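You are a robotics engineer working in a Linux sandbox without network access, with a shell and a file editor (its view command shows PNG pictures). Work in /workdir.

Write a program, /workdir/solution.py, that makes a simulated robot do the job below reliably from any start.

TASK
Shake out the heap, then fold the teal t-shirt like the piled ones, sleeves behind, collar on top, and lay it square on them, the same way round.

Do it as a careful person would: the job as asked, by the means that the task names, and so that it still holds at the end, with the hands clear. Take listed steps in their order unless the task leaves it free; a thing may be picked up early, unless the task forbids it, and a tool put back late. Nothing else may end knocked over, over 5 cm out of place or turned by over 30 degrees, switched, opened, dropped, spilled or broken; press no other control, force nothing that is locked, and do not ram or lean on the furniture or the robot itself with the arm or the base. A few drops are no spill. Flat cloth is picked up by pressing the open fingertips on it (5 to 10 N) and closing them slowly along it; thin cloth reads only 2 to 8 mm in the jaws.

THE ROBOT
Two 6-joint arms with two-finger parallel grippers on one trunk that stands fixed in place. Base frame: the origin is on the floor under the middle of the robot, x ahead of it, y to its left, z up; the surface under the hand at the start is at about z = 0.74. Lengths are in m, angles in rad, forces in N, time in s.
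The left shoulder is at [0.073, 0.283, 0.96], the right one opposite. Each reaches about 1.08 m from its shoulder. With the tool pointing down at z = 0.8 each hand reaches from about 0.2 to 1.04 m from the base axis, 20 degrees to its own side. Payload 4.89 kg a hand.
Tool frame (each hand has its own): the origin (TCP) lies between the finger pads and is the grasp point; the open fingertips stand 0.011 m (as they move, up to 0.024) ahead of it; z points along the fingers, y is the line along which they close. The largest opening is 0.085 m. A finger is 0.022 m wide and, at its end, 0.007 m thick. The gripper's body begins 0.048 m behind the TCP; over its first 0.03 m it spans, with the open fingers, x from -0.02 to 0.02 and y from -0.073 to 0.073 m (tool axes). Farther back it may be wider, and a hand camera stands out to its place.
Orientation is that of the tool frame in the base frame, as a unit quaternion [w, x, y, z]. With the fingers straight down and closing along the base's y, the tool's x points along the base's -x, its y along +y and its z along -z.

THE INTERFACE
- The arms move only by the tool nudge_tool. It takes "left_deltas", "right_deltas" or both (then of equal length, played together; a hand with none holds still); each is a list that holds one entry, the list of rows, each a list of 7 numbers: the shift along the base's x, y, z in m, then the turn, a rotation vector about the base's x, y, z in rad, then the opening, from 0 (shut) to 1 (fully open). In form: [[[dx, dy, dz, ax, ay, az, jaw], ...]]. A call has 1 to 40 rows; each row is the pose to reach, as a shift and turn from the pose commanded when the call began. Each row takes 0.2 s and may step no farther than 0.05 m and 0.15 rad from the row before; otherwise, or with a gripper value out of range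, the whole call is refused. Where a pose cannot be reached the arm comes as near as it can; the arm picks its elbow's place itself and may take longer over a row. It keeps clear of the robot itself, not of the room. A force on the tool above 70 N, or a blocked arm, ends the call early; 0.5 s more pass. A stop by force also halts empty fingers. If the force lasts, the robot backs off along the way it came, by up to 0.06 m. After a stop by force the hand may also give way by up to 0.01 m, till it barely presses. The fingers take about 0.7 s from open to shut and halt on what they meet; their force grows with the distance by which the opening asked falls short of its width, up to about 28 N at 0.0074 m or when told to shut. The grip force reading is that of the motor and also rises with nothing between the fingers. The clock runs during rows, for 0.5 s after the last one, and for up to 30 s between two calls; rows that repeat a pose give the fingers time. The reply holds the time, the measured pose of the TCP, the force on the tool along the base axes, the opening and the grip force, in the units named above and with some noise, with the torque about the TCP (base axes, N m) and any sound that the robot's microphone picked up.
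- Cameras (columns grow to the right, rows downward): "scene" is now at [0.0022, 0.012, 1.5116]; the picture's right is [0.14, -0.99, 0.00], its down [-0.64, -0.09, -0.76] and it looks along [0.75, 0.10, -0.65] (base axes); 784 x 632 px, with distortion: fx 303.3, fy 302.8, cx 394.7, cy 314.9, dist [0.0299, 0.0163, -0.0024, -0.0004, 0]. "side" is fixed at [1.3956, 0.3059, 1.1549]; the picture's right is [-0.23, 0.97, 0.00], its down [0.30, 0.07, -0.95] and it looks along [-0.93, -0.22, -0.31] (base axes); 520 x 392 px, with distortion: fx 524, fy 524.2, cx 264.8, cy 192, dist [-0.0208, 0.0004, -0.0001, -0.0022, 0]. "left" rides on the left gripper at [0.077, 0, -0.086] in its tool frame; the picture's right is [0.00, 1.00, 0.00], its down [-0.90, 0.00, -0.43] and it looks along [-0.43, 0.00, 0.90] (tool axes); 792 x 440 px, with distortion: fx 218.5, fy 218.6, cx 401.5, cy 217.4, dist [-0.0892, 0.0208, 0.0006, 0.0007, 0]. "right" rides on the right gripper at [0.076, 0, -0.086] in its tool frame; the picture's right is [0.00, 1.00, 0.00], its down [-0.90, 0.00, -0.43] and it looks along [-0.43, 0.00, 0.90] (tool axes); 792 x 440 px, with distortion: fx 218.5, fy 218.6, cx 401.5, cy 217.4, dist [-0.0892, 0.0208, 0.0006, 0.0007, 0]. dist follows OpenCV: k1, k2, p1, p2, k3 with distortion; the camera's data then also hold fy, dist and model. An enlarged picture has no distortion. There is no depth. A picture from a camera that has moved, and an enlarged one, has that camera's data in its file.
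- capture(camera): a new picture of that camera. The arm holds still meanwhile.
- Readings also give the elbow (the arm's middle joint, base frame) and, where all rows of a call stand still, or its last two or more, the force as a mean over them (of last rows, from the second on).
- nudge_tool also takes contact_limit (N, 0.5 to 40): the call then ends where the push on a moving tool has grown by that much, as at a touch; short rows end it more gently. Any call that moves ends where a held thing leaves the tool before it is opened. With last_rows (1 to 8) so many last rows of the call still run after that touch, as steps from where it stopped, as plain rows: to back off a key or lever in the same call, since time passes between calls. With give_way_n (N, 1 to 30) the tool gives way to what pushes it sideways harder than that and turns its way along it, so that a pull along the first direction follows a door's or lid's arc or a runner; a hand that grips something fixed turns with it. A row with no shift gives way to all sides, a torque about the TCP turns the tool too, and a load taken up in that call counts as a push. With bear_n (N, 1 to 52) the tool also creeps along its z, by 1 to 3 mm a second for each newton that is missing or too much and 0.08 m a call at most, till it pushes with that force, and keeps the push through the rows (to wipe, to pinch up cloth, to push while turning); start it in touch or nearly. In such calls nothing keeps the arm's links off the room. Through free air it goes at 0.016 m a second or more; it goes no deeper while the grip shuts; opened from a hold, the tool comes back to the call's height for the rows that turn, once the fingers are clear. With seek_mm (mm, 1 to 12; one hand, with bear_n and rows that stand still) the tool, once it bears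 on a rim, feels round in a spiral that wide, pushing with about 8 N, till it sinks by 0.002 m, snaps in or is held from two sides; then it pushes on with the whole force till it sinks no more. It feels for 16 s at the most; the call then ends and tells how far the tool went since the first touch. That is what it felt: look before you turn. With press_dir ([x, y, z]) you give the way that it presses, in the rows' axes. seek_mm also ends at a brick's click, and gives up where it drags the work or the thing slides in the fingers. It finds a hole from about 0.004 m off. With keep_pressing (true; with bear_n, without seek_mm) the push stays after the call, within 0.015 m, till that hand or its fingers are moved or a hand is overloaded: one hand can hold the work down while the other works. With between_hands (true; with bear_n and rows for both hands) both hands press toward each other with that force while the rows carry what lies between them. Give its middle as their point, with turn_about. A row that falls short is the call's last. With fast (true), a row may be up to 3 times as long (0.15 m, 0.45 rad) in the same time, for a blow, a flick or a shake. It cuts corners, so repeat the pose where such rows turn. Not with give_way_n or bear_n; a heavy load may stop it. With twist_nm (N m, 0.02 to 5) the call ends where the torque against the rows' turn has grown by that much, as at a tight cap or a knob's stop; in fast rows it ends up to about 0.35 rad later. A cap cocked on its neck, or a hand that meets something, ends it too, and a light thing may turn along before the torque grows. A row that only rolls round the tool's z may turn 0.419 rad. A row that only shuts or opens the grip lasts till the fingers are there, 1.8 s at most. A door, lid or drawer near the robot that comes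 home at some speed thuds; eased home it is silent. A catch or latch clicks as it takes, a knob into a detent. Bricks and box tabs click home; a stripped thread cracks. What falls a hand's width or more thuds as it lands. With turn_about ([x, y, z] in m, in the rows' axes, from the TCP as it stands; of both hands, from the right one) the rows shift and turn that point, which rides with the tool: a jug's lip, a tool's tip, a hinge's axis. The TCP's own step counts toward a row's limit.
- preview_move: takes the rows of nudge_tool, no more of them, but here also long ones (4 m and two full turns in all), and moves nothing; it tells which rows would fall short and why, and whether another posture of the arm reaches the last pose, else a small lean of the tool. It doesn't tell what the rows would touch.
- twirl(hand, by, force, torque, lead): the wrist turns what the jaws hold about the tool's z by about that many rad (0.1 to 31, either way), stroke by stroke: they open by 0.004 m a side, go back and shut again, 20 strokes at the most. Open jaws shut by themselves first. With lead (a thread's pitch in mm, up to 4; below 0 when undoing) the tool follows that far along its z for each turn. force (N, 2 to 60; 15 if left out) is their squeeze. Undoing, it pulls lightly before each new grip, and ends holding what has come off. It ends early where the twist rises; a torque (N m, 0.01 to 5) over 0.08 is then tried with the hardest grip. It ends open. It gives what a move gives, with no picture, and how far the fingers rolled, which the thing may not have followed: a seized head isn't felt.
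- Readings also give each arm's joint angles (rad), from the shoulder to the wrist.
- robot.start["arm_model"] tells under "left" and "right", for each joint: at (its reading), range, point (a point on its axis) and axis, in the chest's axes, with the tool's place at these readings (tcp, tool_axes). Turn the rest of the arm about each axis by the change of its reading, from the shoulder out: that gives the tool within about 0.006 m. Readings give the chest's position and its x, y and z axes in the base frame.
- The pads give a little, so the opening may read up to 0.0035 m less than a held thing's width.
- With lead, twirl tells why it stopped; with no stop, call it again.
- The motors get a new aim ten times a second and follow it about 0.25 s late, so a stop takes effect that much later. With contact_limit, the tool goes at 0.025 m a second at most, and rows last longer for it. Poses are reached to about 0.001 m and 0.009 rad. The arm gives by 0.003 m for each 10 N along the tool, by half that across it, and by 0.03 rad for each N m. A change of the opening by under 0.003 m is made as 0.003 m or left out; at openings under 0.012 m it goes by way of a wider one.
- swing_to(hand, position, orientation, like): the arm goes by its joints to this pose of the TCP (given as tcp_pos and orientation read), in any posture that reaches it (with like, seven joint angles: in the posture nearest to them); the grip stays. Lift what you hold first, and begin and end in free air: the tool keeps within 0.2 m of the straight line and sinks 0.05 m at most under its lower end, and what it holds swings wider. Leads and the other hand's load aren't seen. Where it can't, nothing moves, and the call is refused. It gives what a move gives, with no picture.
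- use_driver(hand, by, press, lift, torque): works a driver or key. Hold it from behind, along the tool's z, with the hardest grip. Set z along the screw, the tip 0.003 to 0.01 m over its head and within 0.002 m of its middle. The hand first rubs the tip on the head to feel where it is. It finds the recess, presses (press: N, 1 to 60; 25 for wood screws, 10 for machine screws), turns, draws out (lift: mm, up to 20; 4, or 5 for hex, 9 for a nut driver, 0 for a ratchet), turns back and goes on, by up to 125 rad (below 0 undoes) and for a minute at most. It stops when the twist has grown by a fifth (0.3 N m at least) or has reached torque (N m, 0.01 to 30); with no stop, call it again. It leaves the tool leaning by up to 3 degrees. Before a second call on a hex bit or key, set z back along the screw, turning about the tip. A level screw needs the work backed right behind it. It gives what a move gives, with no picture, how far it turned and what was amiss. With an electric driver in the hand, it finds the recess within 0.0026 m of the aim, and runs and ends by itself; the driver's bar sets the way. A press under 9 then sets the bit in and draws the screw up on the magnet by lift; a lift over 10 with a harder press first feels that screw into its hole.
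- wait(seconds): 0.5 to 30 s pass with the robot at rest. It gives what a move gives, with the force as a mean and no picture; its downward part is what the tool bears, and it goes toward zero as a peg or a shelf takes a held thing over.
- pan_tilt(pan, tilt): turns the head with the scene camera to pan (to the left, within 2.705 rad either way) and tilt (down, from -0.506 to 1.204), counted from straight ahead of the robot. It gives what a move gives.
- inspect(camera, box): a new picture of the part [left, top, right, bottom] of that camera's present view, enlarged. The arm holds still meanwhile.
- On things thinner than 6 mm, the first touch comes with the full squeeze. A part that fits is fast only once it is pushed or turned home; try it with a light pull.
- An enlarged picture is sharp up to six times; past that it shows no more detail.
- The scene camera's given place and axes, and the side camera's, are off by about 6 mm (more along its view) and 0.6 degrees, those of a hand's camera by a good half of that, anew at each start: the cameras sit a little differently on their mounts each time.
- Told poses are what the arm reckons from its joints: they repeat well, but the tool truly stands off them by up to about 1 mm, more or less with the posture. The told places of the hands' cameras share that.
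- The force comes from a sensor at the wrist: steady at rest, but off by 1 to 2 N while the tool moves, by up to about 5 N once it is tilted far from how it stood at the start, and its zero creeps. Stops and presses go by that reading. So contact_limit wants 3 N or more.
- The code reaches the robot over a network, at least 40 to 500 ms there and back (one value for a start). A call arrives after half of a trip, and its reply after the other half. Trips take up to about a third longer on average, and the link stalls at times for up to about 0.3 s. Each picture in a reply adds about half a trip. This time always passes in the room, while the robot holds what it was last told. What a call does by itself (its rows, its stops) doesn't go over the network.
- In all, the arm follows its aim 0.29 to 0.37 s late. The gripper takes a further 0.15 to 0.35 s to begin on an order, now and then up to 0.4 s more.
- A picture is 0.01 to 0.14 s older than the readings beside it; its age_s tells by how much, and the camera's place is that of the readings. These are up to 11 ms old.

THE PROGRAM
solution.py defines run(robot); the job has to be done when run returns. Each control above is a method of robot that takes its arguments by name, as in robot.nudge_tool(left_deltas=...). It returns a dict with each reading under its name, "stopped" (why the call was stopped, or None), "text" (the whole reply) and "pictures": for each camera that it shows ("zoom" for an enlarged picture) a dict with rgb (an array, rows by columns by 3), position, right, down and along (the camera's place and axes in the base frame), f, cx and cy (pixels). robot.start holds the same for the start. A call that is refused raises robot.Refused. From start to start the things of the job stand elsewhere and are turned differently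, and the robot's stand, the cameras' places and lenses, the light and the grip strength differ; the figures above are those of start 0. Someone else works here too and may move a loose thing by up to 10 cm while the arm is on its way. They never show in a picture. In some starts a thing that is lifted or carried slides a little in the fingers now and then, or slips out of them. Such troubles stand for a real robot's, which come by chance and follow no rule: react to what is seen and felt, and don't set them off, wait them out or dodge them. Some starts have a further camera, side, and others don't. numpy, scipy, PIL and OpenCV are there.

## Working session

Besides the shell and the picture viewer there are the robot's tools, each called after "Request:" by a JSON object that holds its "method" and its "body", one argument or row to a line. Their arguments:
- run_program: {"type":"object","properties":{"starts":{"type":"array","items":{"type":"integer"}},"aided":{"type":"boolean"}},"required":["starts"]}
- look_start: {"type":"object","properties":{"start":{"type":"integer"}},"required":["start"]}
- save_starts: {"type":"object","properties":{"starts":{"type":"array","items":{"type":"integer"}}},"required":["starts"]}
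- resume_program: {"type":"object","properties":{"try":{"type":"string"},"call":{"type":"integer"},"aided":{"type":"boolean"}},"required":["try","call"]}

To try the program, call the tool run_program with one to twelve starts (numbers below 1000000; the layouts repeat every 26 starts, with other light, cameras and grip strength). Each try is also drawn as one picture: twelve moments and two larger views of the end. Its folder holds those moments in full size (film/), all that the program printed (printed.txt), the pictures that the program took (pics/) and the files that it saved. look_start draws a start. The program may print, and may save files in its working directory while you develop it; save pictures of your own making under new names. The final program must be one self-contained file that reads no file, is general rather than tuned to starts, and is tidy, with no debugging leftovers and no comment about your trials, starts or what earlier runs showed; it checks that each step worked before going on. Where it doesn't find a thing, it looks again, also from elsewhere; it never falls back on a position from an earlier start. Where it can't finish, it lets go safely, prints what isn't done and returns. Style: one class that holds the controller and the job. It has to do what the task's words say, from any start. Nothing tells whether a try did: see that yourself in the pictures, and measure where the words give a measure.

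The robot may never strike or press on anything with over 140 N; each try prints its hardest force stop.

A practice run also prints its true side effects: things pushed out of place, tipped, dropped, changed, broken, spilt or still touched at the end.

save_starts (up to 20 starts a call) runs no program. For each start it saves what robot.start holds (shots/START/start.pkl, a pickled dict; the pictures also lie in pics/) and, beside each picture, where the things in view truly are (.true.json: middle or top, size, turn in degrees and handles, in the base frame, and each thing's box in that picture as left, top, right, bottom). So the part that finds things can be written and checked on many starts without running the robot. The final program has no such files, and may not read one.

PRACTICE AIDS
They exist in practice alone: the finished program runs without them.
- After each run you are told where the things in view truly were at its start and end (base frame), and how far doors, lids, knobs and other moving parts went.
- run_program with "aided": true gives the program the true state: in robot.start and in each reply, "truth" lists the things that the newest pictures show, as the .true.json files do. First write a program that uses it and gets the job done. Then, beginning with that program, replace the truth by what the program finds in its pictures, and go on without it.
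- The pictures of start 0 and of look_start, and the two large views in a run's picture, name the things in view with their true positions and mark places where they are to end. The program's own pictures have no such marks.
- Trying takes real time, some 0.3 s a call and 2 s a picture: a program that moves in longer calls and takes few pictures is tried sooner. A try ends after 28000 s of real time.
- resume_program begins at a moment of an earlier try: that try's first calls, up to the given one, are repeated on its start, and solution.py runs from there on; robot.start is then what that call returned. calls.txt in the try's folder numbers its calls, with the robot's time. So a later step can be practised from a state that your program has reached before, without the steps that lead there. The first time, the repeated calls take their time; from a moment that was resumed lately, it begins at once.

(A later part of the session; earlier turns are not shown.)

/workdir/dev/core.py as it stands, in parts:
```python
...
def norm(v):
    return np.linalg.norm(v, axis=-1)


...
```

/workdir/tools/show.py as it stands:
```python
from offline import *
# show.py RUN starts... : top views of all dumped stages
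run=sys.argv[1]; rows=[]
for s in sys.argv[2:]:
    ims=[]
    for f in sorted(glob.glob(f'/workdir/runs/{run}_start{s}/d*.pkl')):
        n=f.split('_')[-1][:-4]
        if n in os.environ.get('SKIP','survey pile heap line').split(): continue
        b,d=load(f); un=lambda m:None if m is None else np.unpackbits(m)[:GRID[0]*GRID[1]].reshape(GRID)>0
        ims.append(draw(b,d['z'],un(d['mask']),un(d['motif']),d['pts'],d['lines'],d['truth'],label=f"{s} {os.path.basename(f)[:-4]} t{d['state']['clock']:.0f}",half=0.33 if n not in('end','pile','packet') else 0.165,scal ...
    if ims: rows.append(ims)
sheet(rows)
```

View /workdir/view/a.png

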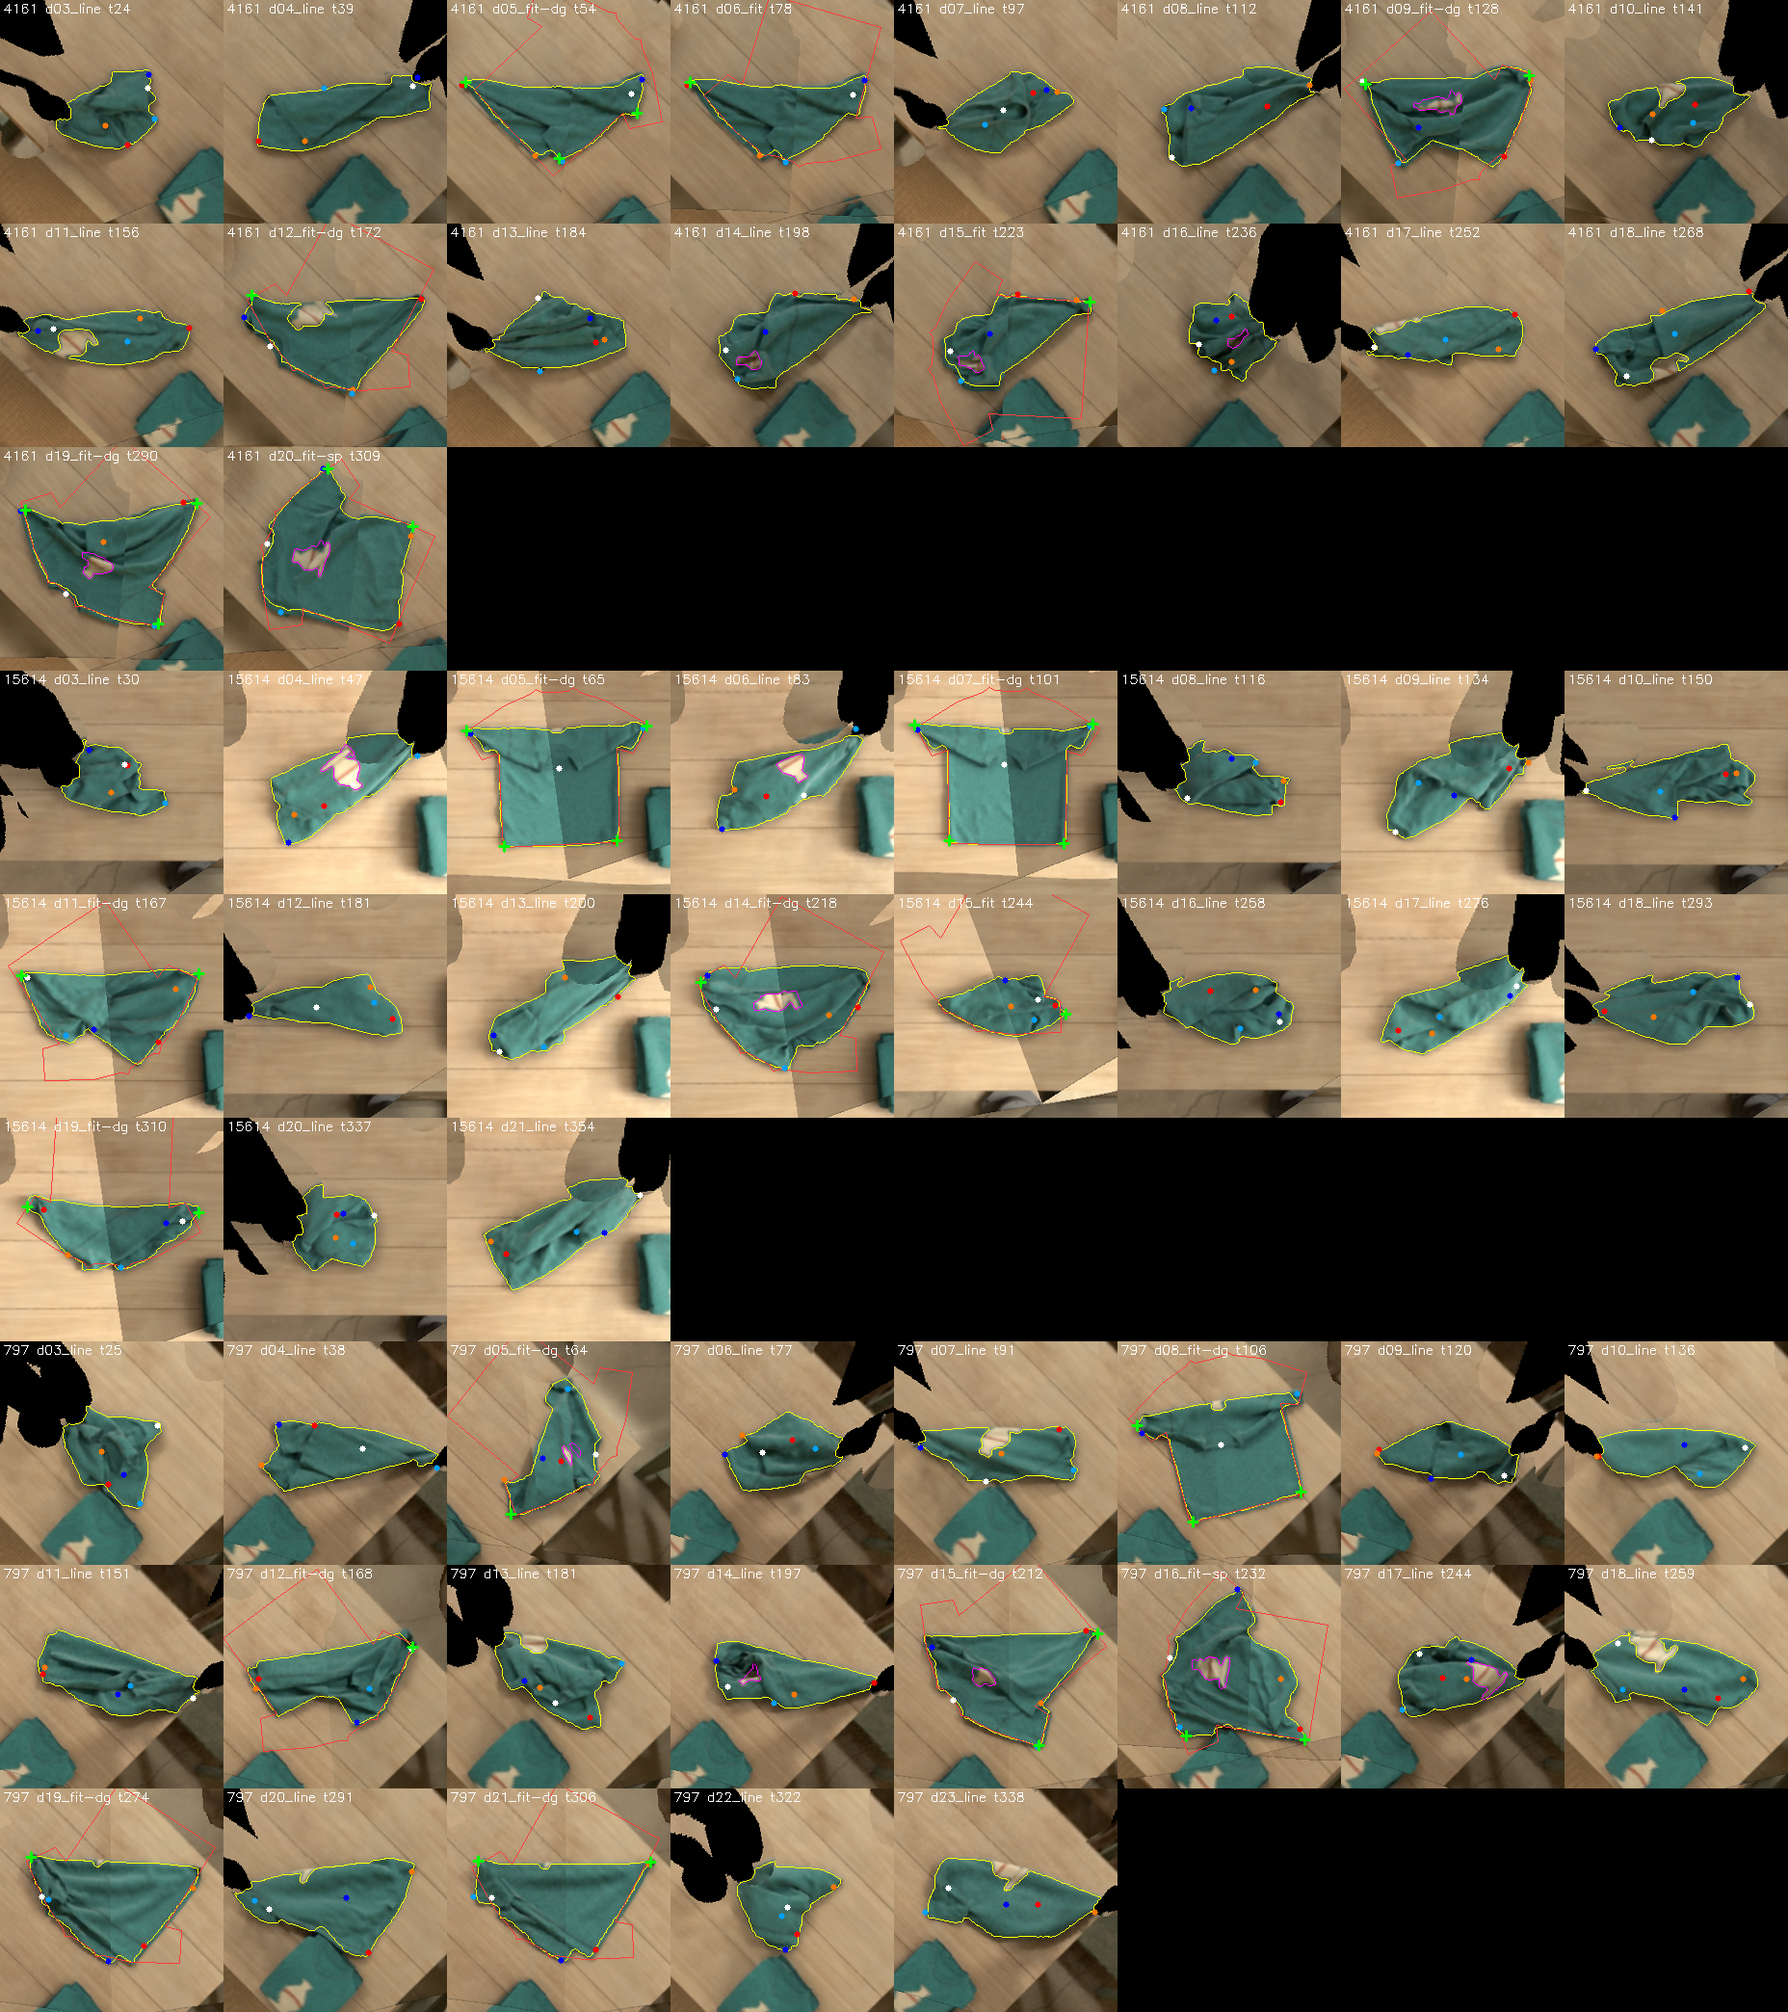

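```bash
cd /workdir/runs; grep -B9 -A3 "trouble" 013_start78011/log.txt | cut -c1-230 | grep -v truth | head -50; cd ../tools; cat > t_diag.py <<'E'
import sys,glob,re,numpy as np
rows=[]
for run in sys.argv[1:]:
  for d in sorted(glob.glob(f'/workdir/runs/{run}_start*')):
    L=open(d+'/log.txt').read().split('\n'); w=None; kind='H'
    for i,l in enumerate(L):
        if l.startswith('UNFOLD'): kind={'0.4':'H','0.55':'C','0.45':'E','0.42':'P'}[l.split()[2]]
        if ' w' in l and 'nudge' in l: w=list(map(float,re.findall(r' w([\d.]+)',l)))
        if l.startswith('DIAG'):
            res='?'
            for m in L[i+1:]:
                if 'trouble' in m: res='trouble'; break
                if 'truth fit' in m:
                    t=re.search(r'open ([\d.]+) (\[\[.*?\]\]) (\[.*?\])',m); c=np.array(eval(t[2]))[:,:2]
                    D=lambda a,b:np.linalg.norm(c[a]-c[b])
                    res='open %s diag %.2f %.2f sleeves %.2f hem %.2f sides %.2f %.2f'%(t[1],D(0,3),D(1,2),D(2,3),D(0,1),D(0,2),D(1,3)); break
            rows.append((max(w),f"{d.split('/')[-1].replace('start',''):11} {kind} span {l.split()[1]:6} w {w[0]:.4f} {w[1]:.4f} {res}"))
            kind='?'
for r in sorted(rows): print(r[1])
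E
python3 t_diag.py 012 013
```

```text
  [23] nudge n=6  cpu 0.0 real 10 t=32.9 l [0.599, 0.31, 1.14] w0.0827 F[0, 0, 0] | r [0.73, -0.075, 0.767] w0.03 F[1, 0, 0]
  [24] nudge n=8 {'bear_n': 7.0} cpu 0.0 real 33 t=35.3 l [0.599, 0.31, 1.14] w0.0827 F[0, 0, 0] | r [0.732, -0.074, 0.766] w0.0036 F[0, 1, 6]
  [25] nudge n=27  cpu 0.1 real 106 t=41.9 l [0.567, 0.634, 1.14] w0.0827 F[0, 0, 0] | r [0.969, -0.09, 0.776] w0.0036 F[0, -1, -1]
  [26] nudge n=4  cpu 0.0 real 36 t=44.4 l [0.681, 0.256, 1.14] w0.0827 F[0, 0, 0] | r [0.969, -0.091, 0.775] w0.0036 F[-1, -1, 0]
  [29] nudge n=5  cpu 0.1 real 36 t=47.6 l [0.617, 0.243, 0.766] w0.0304 F[-1, 0, 3] | r [0.968, -0.09, 0.776] w0.0036 F[0, -1, 0]
  [30] nudge n=8 {'bear_n': 7.0} cpu 0.0 real 43 t=50.7 l [0.618, 0.242, 0.766] w0.0008 F[-1, -2, 8] | r [0.968, -0.09, 0.776] w0.0036 F[-1, -1, 0]
DIAG 0.483
  [31] nudge n=25  cpu 0.1 real 94 t=56.9 l [1.043, 0.248, 0.773] w0.0004 F[0, 0, 0] | r [1.046, -0.247, 0.775] w0.0036 F[0, -1, 0]
 ('trouble', RuntimeError('the left hand holds no cloth'))
  [32] nudge n=7  cpu 0.0 real 29 t=59.1 l [1.044, 0.248, 0.939] w0.0601 F[0, 1, 0] | r [1.046, -0.247, 0.775] w0.0036 F[0, -1, -1]
  [33] nudge n=7  cpu 0.0 real 25 t=61.4 l [1.044, 0.248, 0.939] w0.0601 F[0, 0, 0] | r [1.045, -0.248, 0.939] w0.0601 F[0, -1, 0]
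  [34] swing n=0  cpu 0.0 real 9 t=64.0 l [0.56, 0.42, 1.09] w0.0601 F[0, -1, 0] | r [1.046, -0.247, 0.94] w0.0601 F[0, -1, -1]
--
  [73] nudge n=8 {'bear_n': 7.0} cpu 0.0 real 39 t=146.3 l [0.599, 0.311, 1.141] w0.0853 F[0, 0, 0] | r [0.868, -0.07, 0.768] w0.0028 F[0, 1, 6]
  [74] nudge n=28  cpu 0.1 real 87 t=152.8 l [0.567, 0.634, 1.14] w0.0853 F[0, 0, 0] | r [0.969, -0.091, 0.776] w0.0015 F[-1, 0, 0]
  [75] nudge n=4  cpu 0.0 real 20 t=154.4 l [0.68, 0.253, 1.14] w0.0853 F[0, -1, 1] | r [0.97, -0.091, 0.776] w0.0015 F[-1, 0, 1]
  [78] nudge n=6  cpu 0.1 real 24 t=157.0 l [0.68, 0.254, 1.14] w0.0853 F[0, 0, 1] | r [0.955, -0.095, 0.912] w0.0769 F[0, -1, 0]
  [79] nudge n=6  cpu 0.0 real 9 t=159.1 l [0.653, 0.202, 0.767] w0.0295 F[-1, 0, 3] | r [0.599, -0.311, 1.14] w0.0832 F[0, 0, 0]
  [80] nudge n=8 {'bear_n': 7.0} cpu 0.0 real 98 t=167.3 l [0.654, 0.202, 0.768] w0.0048 F[0, 1, 7] | r [0.599, -0.311, 1.14] w0.0832 F[0, 0, -1]
  [81] nudge n=25  cpu 0.1 real 78 t=170.8 l [0.707, -0.27, 1.317] w0.0 F[-1, 2, 2] | r [0.608, -0.475, 1.139] w0.0832 F[0, -1, -1]
      ! stopped in row 13 (left hand): the held thing left the tool; the commanded pose is now the measured one
 ('trouble', RuntimeError('stopped in row 13 (left hand): the held thing left the tool; the commanded pose is now the measured one'))
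  [82] nudge n=5  cpu 0.0 real 22 t=173.0 l [0.707, -0.27, 1.318] w0.0596 F[-1, 2, 2] | r [0.608, -0.475, 1.14] w0.0832 F[0, 0, -1]
  [83] nudge n=5  cpu 0.0 real 2 t=175.1 l [0.707, -0.27, 1.318] w0.0596 F[-1, 2, 2] | r [0.608, -0.475, 1.14] w0.0592 F[0, -1, 0]
  [84] swing n=0  cpu 0.0 real 3 t=177.5 l [0.559, 0.42, 1.089] w0.0596 F[0, 0, 1] | r [0.608, -0.474, 1.14] w0.0592 F[0, -2, -1]
--
  [102] nudge n=6  cpu 0.2 real 3 t=192.5 l [0.465, 0.077, 0.818] w0.0295 F[0, 0, 0] | r [0.599, -0.311, 1.141] w0.0853 F[0, -1, 0]
  [103] nudge n=8 {'bear_n': 7.0} cpu 0.0 real 2 t=194.8 l [0.465, 0.077, 0.808] w0.0 F[0, 0, 1] | r [0.599, -0.311, 1.141] w0.0853 F[0, -1, 0]
MISSED {'left': array([ 0.464,  0.077,  0.816, -0.704,  0.   , -0.   ,  0.35 ])}
  [104] nudge n=4  cpu 0.0 real 2 t=196.4 l [0.473, 0.069, 0.818] w0.0424 F[0, 0, 0] | r [0.599, -0.311, 1.14] w0.0853 F[0, -1, 0]
  [105] nudge n=9 {'bear_n': 7.0} cpu 0.0 real 4 t=199.1 l [0.473, 0.069, 0.806] w0.0 F[0, 0, 0] | r [0.599, -0.311, 1.14] w0.0853 F[0, -1, 0]
MISSED {'left': array([ 0.473,  0.069,  0.815, -0.704,  0.   , -0.   ,  0.5  ])}
  [106] nudge n=4  cpu 0.0 real 2 t=200.6 l [0.483, 0.061, 0.815] w0.0592 F[0, 0, 1] | r [0.599, -0.311, 1.14] w0.0853 F[0, -1, -1]
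  [107] nudge n=10 {'bear_n': 7.0} cpu 0.0 real 5 t=203.4 l [0.483, 0.06, 0.805] w0.0 F[0, 0, 1] | r [0.599, -0.311, 1.14] w0.0853 F[0, -1, 0]
MISSED {'left': array([ 0.482,  0.061,  0.811, -0.704,  0.   , -0.   ,  0.7  ])}
 ('trouble', RuntimeError('the cloth could not be pinched'))
  [108] nudge n=7  cpu 0.0 real 3 t=205.6 l [0.482, 0.06, 0.94] w0.0592 F[0, 0, 0] | r [0.599, -0.311, 1.14] w0.0853 F[0, -1, -1]
  [109] nudge n=5  cpu 0.0 real 3 t=207.8 l [0.482, 0.06, 0.94] w0.0592 F[0, 0, 0] | r [0.599, -0.311, 1.14] w0.0596 F[0, -1, -1]
  [110] swing n=0  cpu 0.0 real 2 t=209.6 l [0.56, 0.42, 1.09] w0.0592 F[0, -1, 0] | r [0.599, -0.31, 1.141] w0.0596 F[0, 0, -1]
--
  [128] nudge n=6  cpu 0.3 real 3 t=226.5 l [0.462, 0.077, 0.819] w0.0295 F[0, 0, 1] | r [0.599, -0.31, 1.14] w0.0848 F[0, -1, 0]
  [129] nudge n=8 {'bear_n': 7.0} cpu 0.0 real 2 t=228.8 l [0.462, 0.077, 0.81] w0.0 F[0, 0, 1] | r [0.599, -0.31, 1.14] w0.0848 F[0, -1, 0]
MISSED {'left': array([ 0.464,  0.077,  0.816, -0.704,  0.   , -0.   ,  0.35 ])}
  [130] nudge n=4  cpu 0.0 real 2 t=230.4 l [0.473, 0.069, 0.818] w0.0428 F[0, 0, 1] | r [0.6, -0.311, 1.141] w0.0848 F[0, -1, 0]
  [131] nudge n=9 {'bear_n': 7.0} cpu 0.0 real 3 t=233.0 l [0.474, 0.069, 0.808] w0.0 F[0, 0, 1] | r [0.6, -0.311, 1.14] w0.0848 F[0, -1, 0]
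MISSED {'left': array([ 0.473,  0.069,  0.815, -0.704,  0.   , -0.   ,  0.5  ])}
  [132] nudge n=4  cpu 0.0 real 3 t=234.6 l [0.482, 0.06, 0.815] w0.0592 F[0, -1, 0] | r [0.598, -0.311, 1.14] w0.0848 F[0, -1, 0]
  [133] nudge n=10 {'bear_n': 7.0} cpu 0.0 real 3 t=237.4 l [0.483, 0.06, 0.805] w0.0 F[0, 0, 0] | r [0.598, -0.311, 1.14] w0.0848 F[0, -1, 0]
MISSED {'left': array([ 0.482,  0.061,  0.811, -0.704,  0.   , -0.   ,  0.7  ])}
 ('trouble', RuntimeError('the cloth could not be pinched'))
013_1323    E span 0.478  w 0.0023 0.0023 open 0.6 diag 0.34 0.35 sleeves 0.37 hem 0.19 sides 0.17 0.46
012_137     ? span 0.46   w 0.0024 0.0020 open 0.56 diag 0.34 0.29 sleeves 0.16 hem 0.06 sides 0.23 0.37
012_393     ? span 0.455  w 0.0027 0.0023 ?
012_393     ? span 0.461  w 0.0027 0.0027 open 0.41 diag 0.27 0.30 sleeves 0.11 hem 0.12 sides 0.29 0.33
012_89      ? span 0.492  w 0.0021 0.0028 open 0.66 diag 0.29 0.39 sleeves 0.44 hem 0.25 sides 0.23 0.50
013_411     H span 0.5    w 0.0025 0.0028 open 0.7 diag 0.37 0.37 sleeves 0.50 hem 0.28 sides 0.17 0.55
012_3137    H span 0.49   w 0.0029 0.0029 open 0.69 diag 0.34 0.36 sleeves 0.47 hem 0.21 sides 0.24 0.53
012_57      H span 0.498  w 0.0015 0.0029 open 0.63 diag 0.40 0.30 sleeves 0.50 hem 0.26 sides 0.11 0.51
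013_266     H span 0.451  w 0.0020 0.0029 open 0.65 diag 0.31 0.35 sleeves 0.45 hem 0.26 sides 0.16 0.46
013_797     C span 0.48   w 0.0029 0.0029 open 0.55 diag 0.39 0.38 sleeves 0.32 hem 0.30 sides 0.10 0.52
013_797     E span 0.472  w 0.0023 0.0029 open 0.56 diag 0.31 0.33 sleeves 0.25 hem 0.22 sides 0.12 0.43
012_393     H span 0.481  w 0.0030 0.0030 open 0.75 diag 0.35 0.33 sleeves 0.52 hem 0.34 sides 0.54 0.55
013_1323    C span 0.512  w 0.0030 0.0023 open 0.66 diag 0.36 0.39 sleeves 0.49 hem 0.33 sides 0.14 0.53
013_15614   E span 0.455  w 0.0030 0.0022 open 0.58 diag 0.28 0.38 sleeves 0.35 hem 0.09 sides 0.45 0.20
013_15614   E span 0.491  w 0.0022 0.0030 open 0.53 diag 0.27 0.27 sleeves 0.08 hem 0.16 sides 0.20 0.35
013_797     E span 0.456  w 0.0031 0.0029 open 0.44 diag 0.33 0.32 sleeves 0.11 hem 0.03 sides 0.32 0.34
013_797     E span 0.486  w 0.0031 0.0023 ?
012_137     ? span 0.457  w 0.0032 0.0020 ?
012_2008    ? span 0.499  w 0.0032 0.0023 open 0.61 diag 0.39 0.33 sleeves 0.50 hem 0.34 sides 0.11 0.56
012_257     ? span 0.468  w 0.0032 0.0029 open 0.49 diag 0.38 0.31 sleeves 0.34 hem 0.33 sides 0.05 0.51
012_257     H span 0.462  w 0.0032 0.0029 open 0.62 diag 0.34 0.29 sleeves 0.48 hem 0.31 sides 0.13 0.52
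012_57      ? span 0.481  w 0.0032 0.0025 ?
012_7809    H span 0.489  w 0.0032 0.0025 open 0.55 diag 0.36 0.36 sleeves 0.34 hem 0.34 sides 0.03 0.54
012_89      ? span 0.473  w 0.0024 0.0032 open 0.57 diag 0.35 0.36 sleeves 0.20 hem 0.33 sides 0.15 0.49
013_2600    E span 0.496  w 0.0015 0.0032 open 0.52 diag 0.29 0.36 sleeves 0.16 hem 0.03 sides 0.36 0.30
013_2600    H span 0.491  w 0.0027 0.0032 open 0.68 diag 0.35 0.38 sleeves 0.49 hem 0.27 sides 0.18 0.53
013_529     P span 0.478  w 0.0032 0.0024 open 0.48 diag 0.19 0.28 sleeves 0.15 hem 0.01 sides 0.28 0.18
013_78011   E span 0.478  w 0.0020 0.0032 open 0.61 diag 0.38 0.34 sleeves 0.23 hem 0.28 sides 0.16 0.52
013_9365    E span 0.463  w 0.0022 0.0032 open 0.56 diag 0.40 0.31 sleeves 0.39 hem 0.19 sides 0.12 0.48
013_9365    H span 0.496  w 0.0032 0.0032 open 0.4 diag 0.34 0.39 sleeves 0.25 hem 0.25 sides 0.53 0.14
013_15614   H span 0.453  w 0.0033 0.0033 open 0.73 diag 0.34 0.34 sleeves 0.51 hem 0.33 sides 0.53 0.54
013_210     C span 0.499  w 0.0033 0.0029 open 0.63 diag 0.35 0.35 sleeves 0.47 hem 0.33 sides 0.12 0.52
013_210     H span 0.47   w 0.0029 0.0033 open 0.66 diag 0.32 0.36 sleeves 0.45 hem 0.27 sides 0.17 0.51
013_210     P span 0.503  w 0.0033 0.0009 trouble
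013_1323    E span 0.491  w 0.0027 0.0034 ?
013_1323    H span 0.491  w 0.0030 0.0034 open 0.65 diag 0.34 0.34 sleeves 0.46 hem 0.28 sides 0.13 0.51
012_108     H span 0.473  w 0.0029 0.0035 open 0.68 diag 0.31 0.34 sleeves 0.45 hem 0.25 sides 0.18 0.48
012_3137    ? span 0.5    w 0.0023 0.0035 open 0.63 diag 0.38 0.40 sleeves 0.51 hem 0.32 sides 0.55 0.12
012_7809    ? span 0.476  w 0.0015 0.0035 open 0.54 diag 0.34 0.37 sleeves 0.28 hem 0.33 sides 0.07 0.51
012_89      H span 0.47   w 0.0035 0.0032 open 0.6 diag 0.34 0.38 sleeves 0.45 hem 0.32 sides 0.12 0.48
012_137     ? span 0.462  w 0.0036 0.0016 open 0.43 diag 0.22 0.25 sleeves 0.22 hem 0.05 sides 0.19 0.26
012_2008    H span 0.492  w 0.0032 0.0036 open 0.62 diag 0.34 0.35 sleeves 0.47 hem 0.34 sides 0.13 0.52
012_26016   ? span 0.473  w 0.0024 0.0036 open 0.63 diag 0.35 0.39 sleeves 0.21 hem 0.27 sides 0.52 0.18
012_52038   ? span 0.492  w 0.0020 0.0036 open 0.43 diag 0.25 0.27 sleeves 0.04 hem 0.05 sides 0.29 0.23
013_266     E span 0.46   w 0.0020 0.0036 trouble
013_266     E span 0.461  w 0.0036 0.0036 ?
013_4161    E span 0.452  w 0.0032 0.0036 open 0.57 diag 0.31 0.36 sleeves 0.12 hem 0.24 sides 0.27 0.46
013_4161    E span 0.465  w 0.0036 0.0027 open 0.54 diag 0.34 0.38 sleeves 0.39 hem 0.33 sides 0.52 0.01
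013_78011   H span 0.483  w 0.0008 0.0036 trouble
013_797     E span 0.46   w 0.0036 0.0036 open 0.6 diag 0.37 0.36 sleeves 0.43 hem 0.25 sides 0.46 0.13
013_797     H span 0.493  w 0.0021 0.0036 trouble
013_9365    C span 0.478  w 0.0036 0.0032 ?
013_9365    E span 0.46   w 0.0032 0.0036 open 0.72 diag 0.33 0.33 sleeves 0.50 hem 0.34 sides 0.54 0.52
012_1067    ? span 0.46   w 0.0037 0.0030 open 0.55 diag 0.37 0.31 sleeves 0.29 hem 0.28 sides 0.09 0.51
013_15614   C span 0.474  w 0.0037 0.0033 open 0.72 diag 0.35 0.34 sleeves 0.51 hem 0.35 sides 0.55 0.54
013_15614   E span 0.454  w 0.0019 0.0037 ?
013_411     E span 0.467  w 0.0031 0.0037 open 0.69 diag 0.34 0.36 sleeves 0.45 hem 0.18 sides 0.38 0.50
012_137     H span 0.474  w 0.0040 0.0036 open 0.69 diag 0.35 0.39 sleeves 0.51 hem 0.29 sides 0.18 0.53
012_57      ? span 0.462  w 0.0025 0.0040 open 0.48 diag 0.31 0.24 sleeves 0.14 hem 0.03 sides 0.24 0.32
012_57      ? span 0.464  w 0.0032 0.0040 open 0.55 diag 0.31 0.25 sleeves 0.12 hem 0.03 sides 0.27 0.30
012_57      ? span 0.474  w 0.0011 0.0040 open 0.55 diag 0.31 0.31 sleeves 0.05 hem 0.02 sides 0.32 0.30
013_4161    H span 0.49   w 0.0040 0.0036 open 0.44 diag 0.37 0.39 sleeves 0.34 hem 0.30 sides 0.53 0.08
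013_529     H span 0.476  w 0.0032 0.0040 open 0.63 diag 0.38 0.36 sleeves 0.49 hem 0.29 sides 0.53 0.16
012_1067    H span 0.532  w 0.0019 0.0041 open 0.61 diag 0.40 0.35 sleeves 0.50 hem 0.30 sides 0.12 0.55
012_3137    ? span 0.511  w 0.0041 0.0029 open 0.65 diag 0.38 0.34 sleeves 0.47 hem 0.35 sides 0.55 0.13
013_15614   E span 0.452  w 0.0030 0.0041 open 0.39 diag 0.28 0.30 sleeves 0.19 hem 0.15 sides 0.36 0.16
012_26016   ? span 0.486  w 0.0043 0.0029 open 0.34 diag 0.32 0.27 sleeves 0.30 hem 0.29 sides 0.53 0.06
012_3137    ? span 0.599  w 0.0009 0.0043 open 0.36 diag 0.35 0.29 sleeves 0.25 hem 0.28 sides 0.39 0.09
013_305     C span 0.511  w 0.0032 0.0043 open 0.69 diag 0.38 0.40 sleeves 0.53 hem 0.26 sides 0.57 0.18
012_52038   ? span 0.451  w 0.0044 0.0012 open 0.56 diag 0.26 0.35 sleeves 0.21 hem 0.09 sides 0.40 0.18
012_52038   ? span 0.46   w 0.0044 0.0027 open 0.49 diag 0.29 0.34 sleeves 0.25 hem 0.20 sides 0.46 0.10
012_393     ? span 0.486  w 0.0046 0.0027 open 0.66 diag 0.31 0.38 sleeves 0.52 hem 0.28 sides 0.53 0.14
013_1323    E span 0.494  w 0.0023 0.0046 open 0.44 diag 0.18 0.37 sleeves 0.49 hem 0.28 sides 0.53 0.14
013_797     E span 0.452  w 0.0031 0.0047 open 0.68 diag 0.30 0.30 sleeves 0.47 hem 0.33 sides 0.50 0.49
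012_3137    ? span 0.492  w 0.0032 0.0049 ?
012_89      ? span 0.512  w 0.0032 0.0049 open 0.6 diag 0.33 0.40 sleeves 0.47 hem 0.28 sides 0.56 0.09
013_9365    E span 0.464  w 0.0032 0.0050 open 0.61 diag 0.37 0.27 sleeves 0.39 hem 0.34 sides 0.49 0.13
013_210     E span 0.486  w 0.0053 0.0035 ?
013_305     C span 0.452  w 0.0040 0.0061 open 0.69 diag 0.27 0.31 sleeves 0.50 hem 0.34 sides 0.52 0.50
012_257     ? span 0.52   w 0.0065 0.0036 open 0.62 diag 0.38 0.39 sleeves 0.47 hem 0.29 sides 0.57 0.12
012_26016   ? span 0.482  w 0.0040 0.0067 open 0.62 diag 0.34 0.34 sleeves 0.47 hem 0.33 sides 0.13 0.52
012_3137    ? span 0.47   w 0.0041 0.0067 open 0.39 diag 0.06 0.32 sleeves 0.48 hem 0.31 sides 0.49 0.34
013_305     H span 0.453  w 0.0068 0.0036 open 0.71 diag 0.33 0.30 sleeves 0.49 hem 0.34 sides 0.50 0.53
013_529     E span 0.487  w 0.0032 0.0068 ?
012_52038   ? span 0.454  w 0.0071 0.0032 ?
012_52038   H span 0.468  w 0.0071 0.0036 open 0.71 diag 0.34 0.33 sleeves 0.47 hem 0.21 sides 0.19 0.50
012_26016   H span 0.473  w 0.0072 0.0036 open 0.66 diag 0.34 0.24 sleeves 0.50 hem 0.33 sides 0.46 0.53
013_305     E span 0.512  w 0.0072 0.0029 open 0.65 diag 0.35 0.37 sleeves 0.50 hem 0.31 sides 0.55 0.13
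013_4161    E span 0.481  w 0.0076 0.0036 open 0.66 diag 0.37 0.26 sleeves 0.52 hem 0.26 sides 0.48 0.29
```

```bash
cd /workdir/tools; python3 synth.py > /tmp/s1.txt; grep -B2 "left the tool" ../runs/013_*/log.txt | grep nudge | cut -c1-200 | sed 's/.*start//' ; head -40 ../runs/005_start0/solution.py
```

```text
210/log.txt-  [92] nudge n=24  cpu 0.2 real 23 t=191.0 l [0.508, 0.485, 0.954] w0.0033 F[0, 0, 0] | r [0.548, -0.016, 0.952] w0.0 F[0, 0, 0]
2600/log.txt-  [148] nudge n=8 {'bear_n': 7.0} cpu 0.0 real 18 t=310.9 l [0.609, 0.392, 1.14] w0.0852 F[1, 0, 0] | r [0.582, 0.134, 0.768] w0.0032 F[1, 1, 7]
2600/log.txt-  [149] nudge n=25  cpu 0.1 real 59 t=315.2 l [0.568, 0.634, 1.14] w0.0852 F[0, 0, 0] | r [0.669, 0.219, 1.18] w0.0 F[2, -1, 0]
266/log.txt-  [95] nudge n=25  cpu 0.1 real 71 t=196.7 l [1.029, 0.222, 0.772] w0.0007 F[0, 2, 0] | r [1.03, -0.251, 0.774] w0.0036 F[1, -1, 2]
305/log.txt-  [111] nudge n=8 {'bear_n': 7.0} cpu 0.0 real 106 t=258.9 l [0.551, 0.093, 0.766] w0.0014 F[1, 1, 6] | r [0.847, -0.125, 0.768] w0.0068 F[1, 0, 7]
305/log.txt-  [112] nudge n=30  cpu 0.0 real 106 t=265.7 l [0.623, 0.381, 0.824] w0.0 F[0, 0, 0] | r [0.624, 0.008, 0.818] w0.0029 F[0, 0, 0]
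4161/log.txt-  [39] nudge n=20  cpu 0.1 real 12 t=67.3 l [0.902, 0.025, 0.99] w0.0 F[0, -1, 1] | r [0.6, -0.311, 1.14] w0.0853 F[0, 0, 0]
4161/log.txt-  [105] nudge n=8 {'bear_n': 7.0} cpu 0.0 real 102 t=210.3 l [0.718, 0.122, 0.77] w0.0072 F[0, 0, 8] | r [0.599, -0.311, 1.14] w0.0853 F[0, 0, 0]
4161/log.txt-  [106] nudge n=23  cpu 0.1 real 16 t=212.0 l [0.736, 0.009, 1.019] w0.0 F[0, 0, 2] | r [0.61, -0.392, 1.14] w0.0853 F[0, 0, 0]
78011/log.txt-  [80] nudge n=8 {'bear_n': 7.0} cpu 0.0 real 98 t=167.3 l [0.654, 0.202, 0.768] w0.0048 F[0, 1, 7] | r [0.599, -0.311, 1.14] w0.0832 F[0, 0, -1]
78011/log.txt-  [81] nudge n=25  cpu 0.1 real 78 t=170.8 l [0.707, -0.27, 1.317] w0.0 F[-1, 2, 2] | r [0.608, -0.475, 1.139] w0.0832 F[0, -1, -1]
import sys
sys.path.insert(0, '/workdir/dev')
from dbg import *
V = {
 2: dict(), 3: dict(single=True), 12: dict(lean2=0.0, lean3=0.0), 13: dict(jaw=0.35, rows=4),
 19: dict(jaw=0.35, rows=3, single=True, lean2=0.9, lean3=0.9), 22: dict(reverse=0.02, force=5.0),
 0: dict(jaw=0.45), 9: dict(single=True), 1: dict(), 5: dict(jaw=0.35), 23: dict(), 20: dict(lean2=0.9, lean3=0.9),
}
def run(robot):
    d = Dbg(robot)
    d.P = dict(d.P, limit=120, **V.get(which_start(robot), {}))
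    d.log(d.P)
    try:
        d.run()
    except Exception:
        d.log(traceback.format_exc()); print(traceback.format_exc()[-600:])
```

View /workdir/view/a.png

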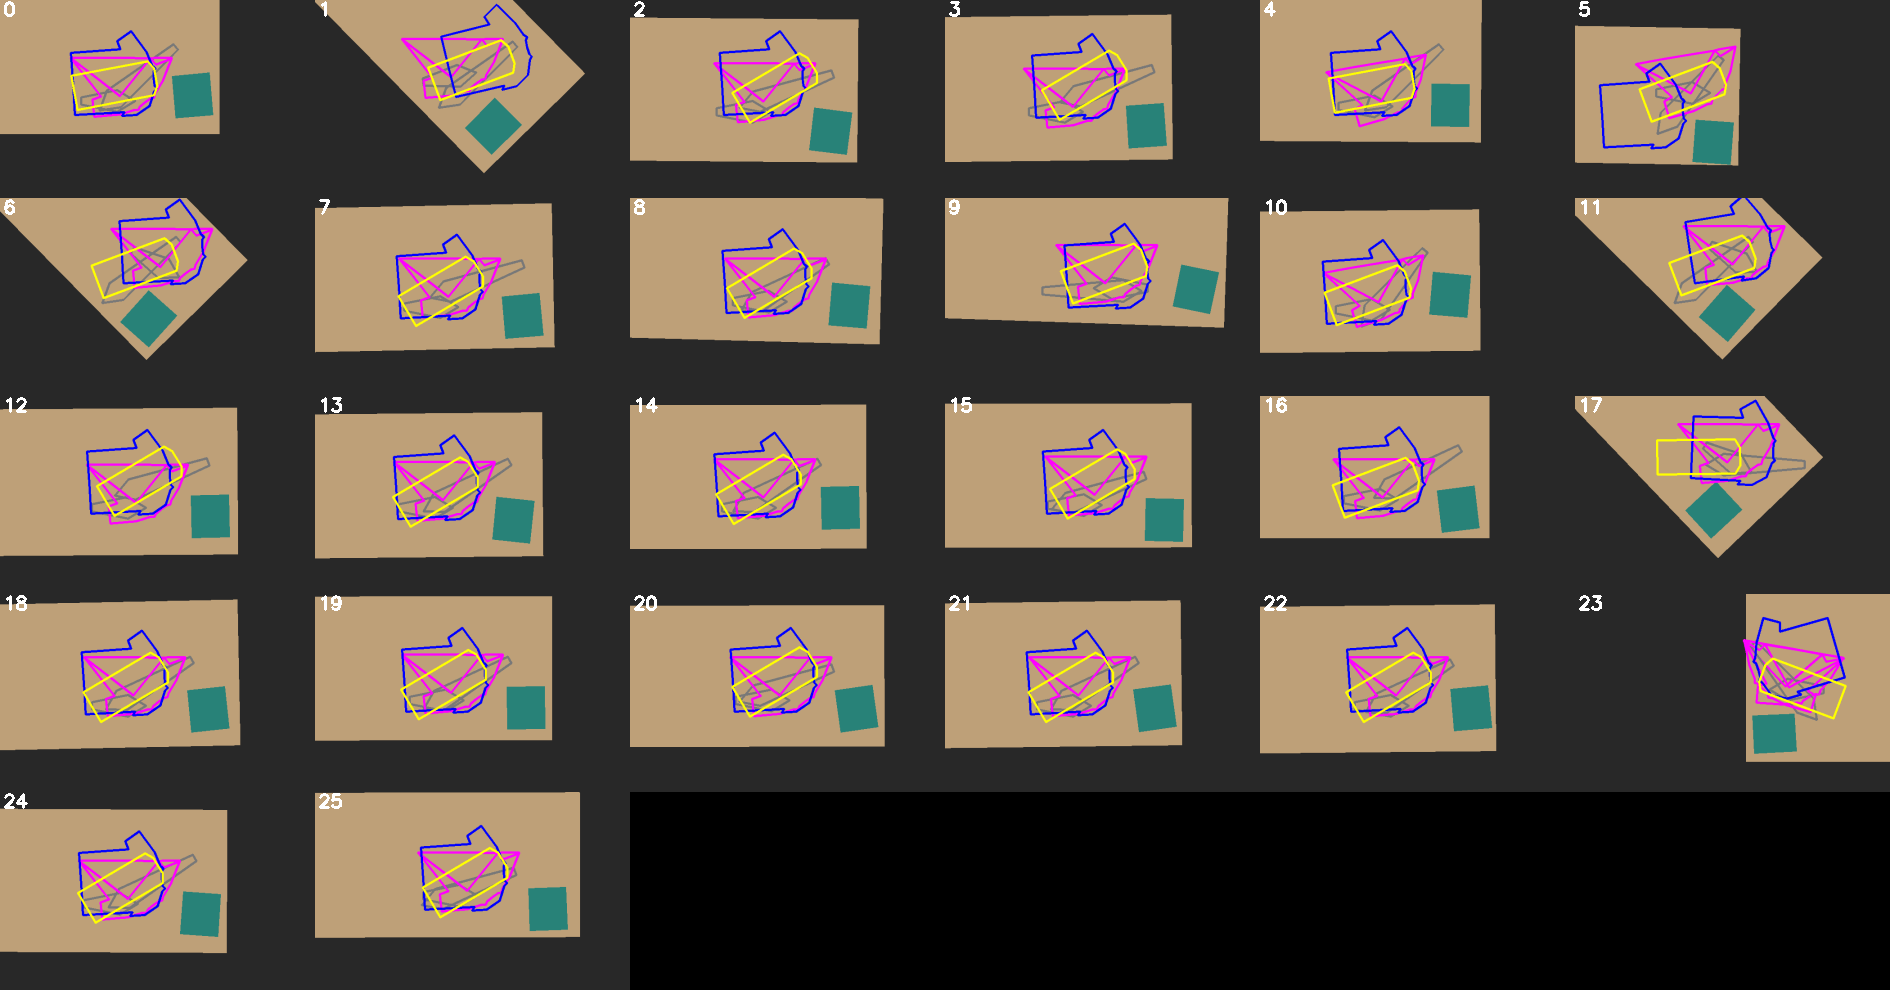

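```bash
cd /workdir/tools; SKIP="survey pile heap end line" python3 show.py 013 305 266 411 210 9365 1323
```

```text
(1856, 1856, 3)
```

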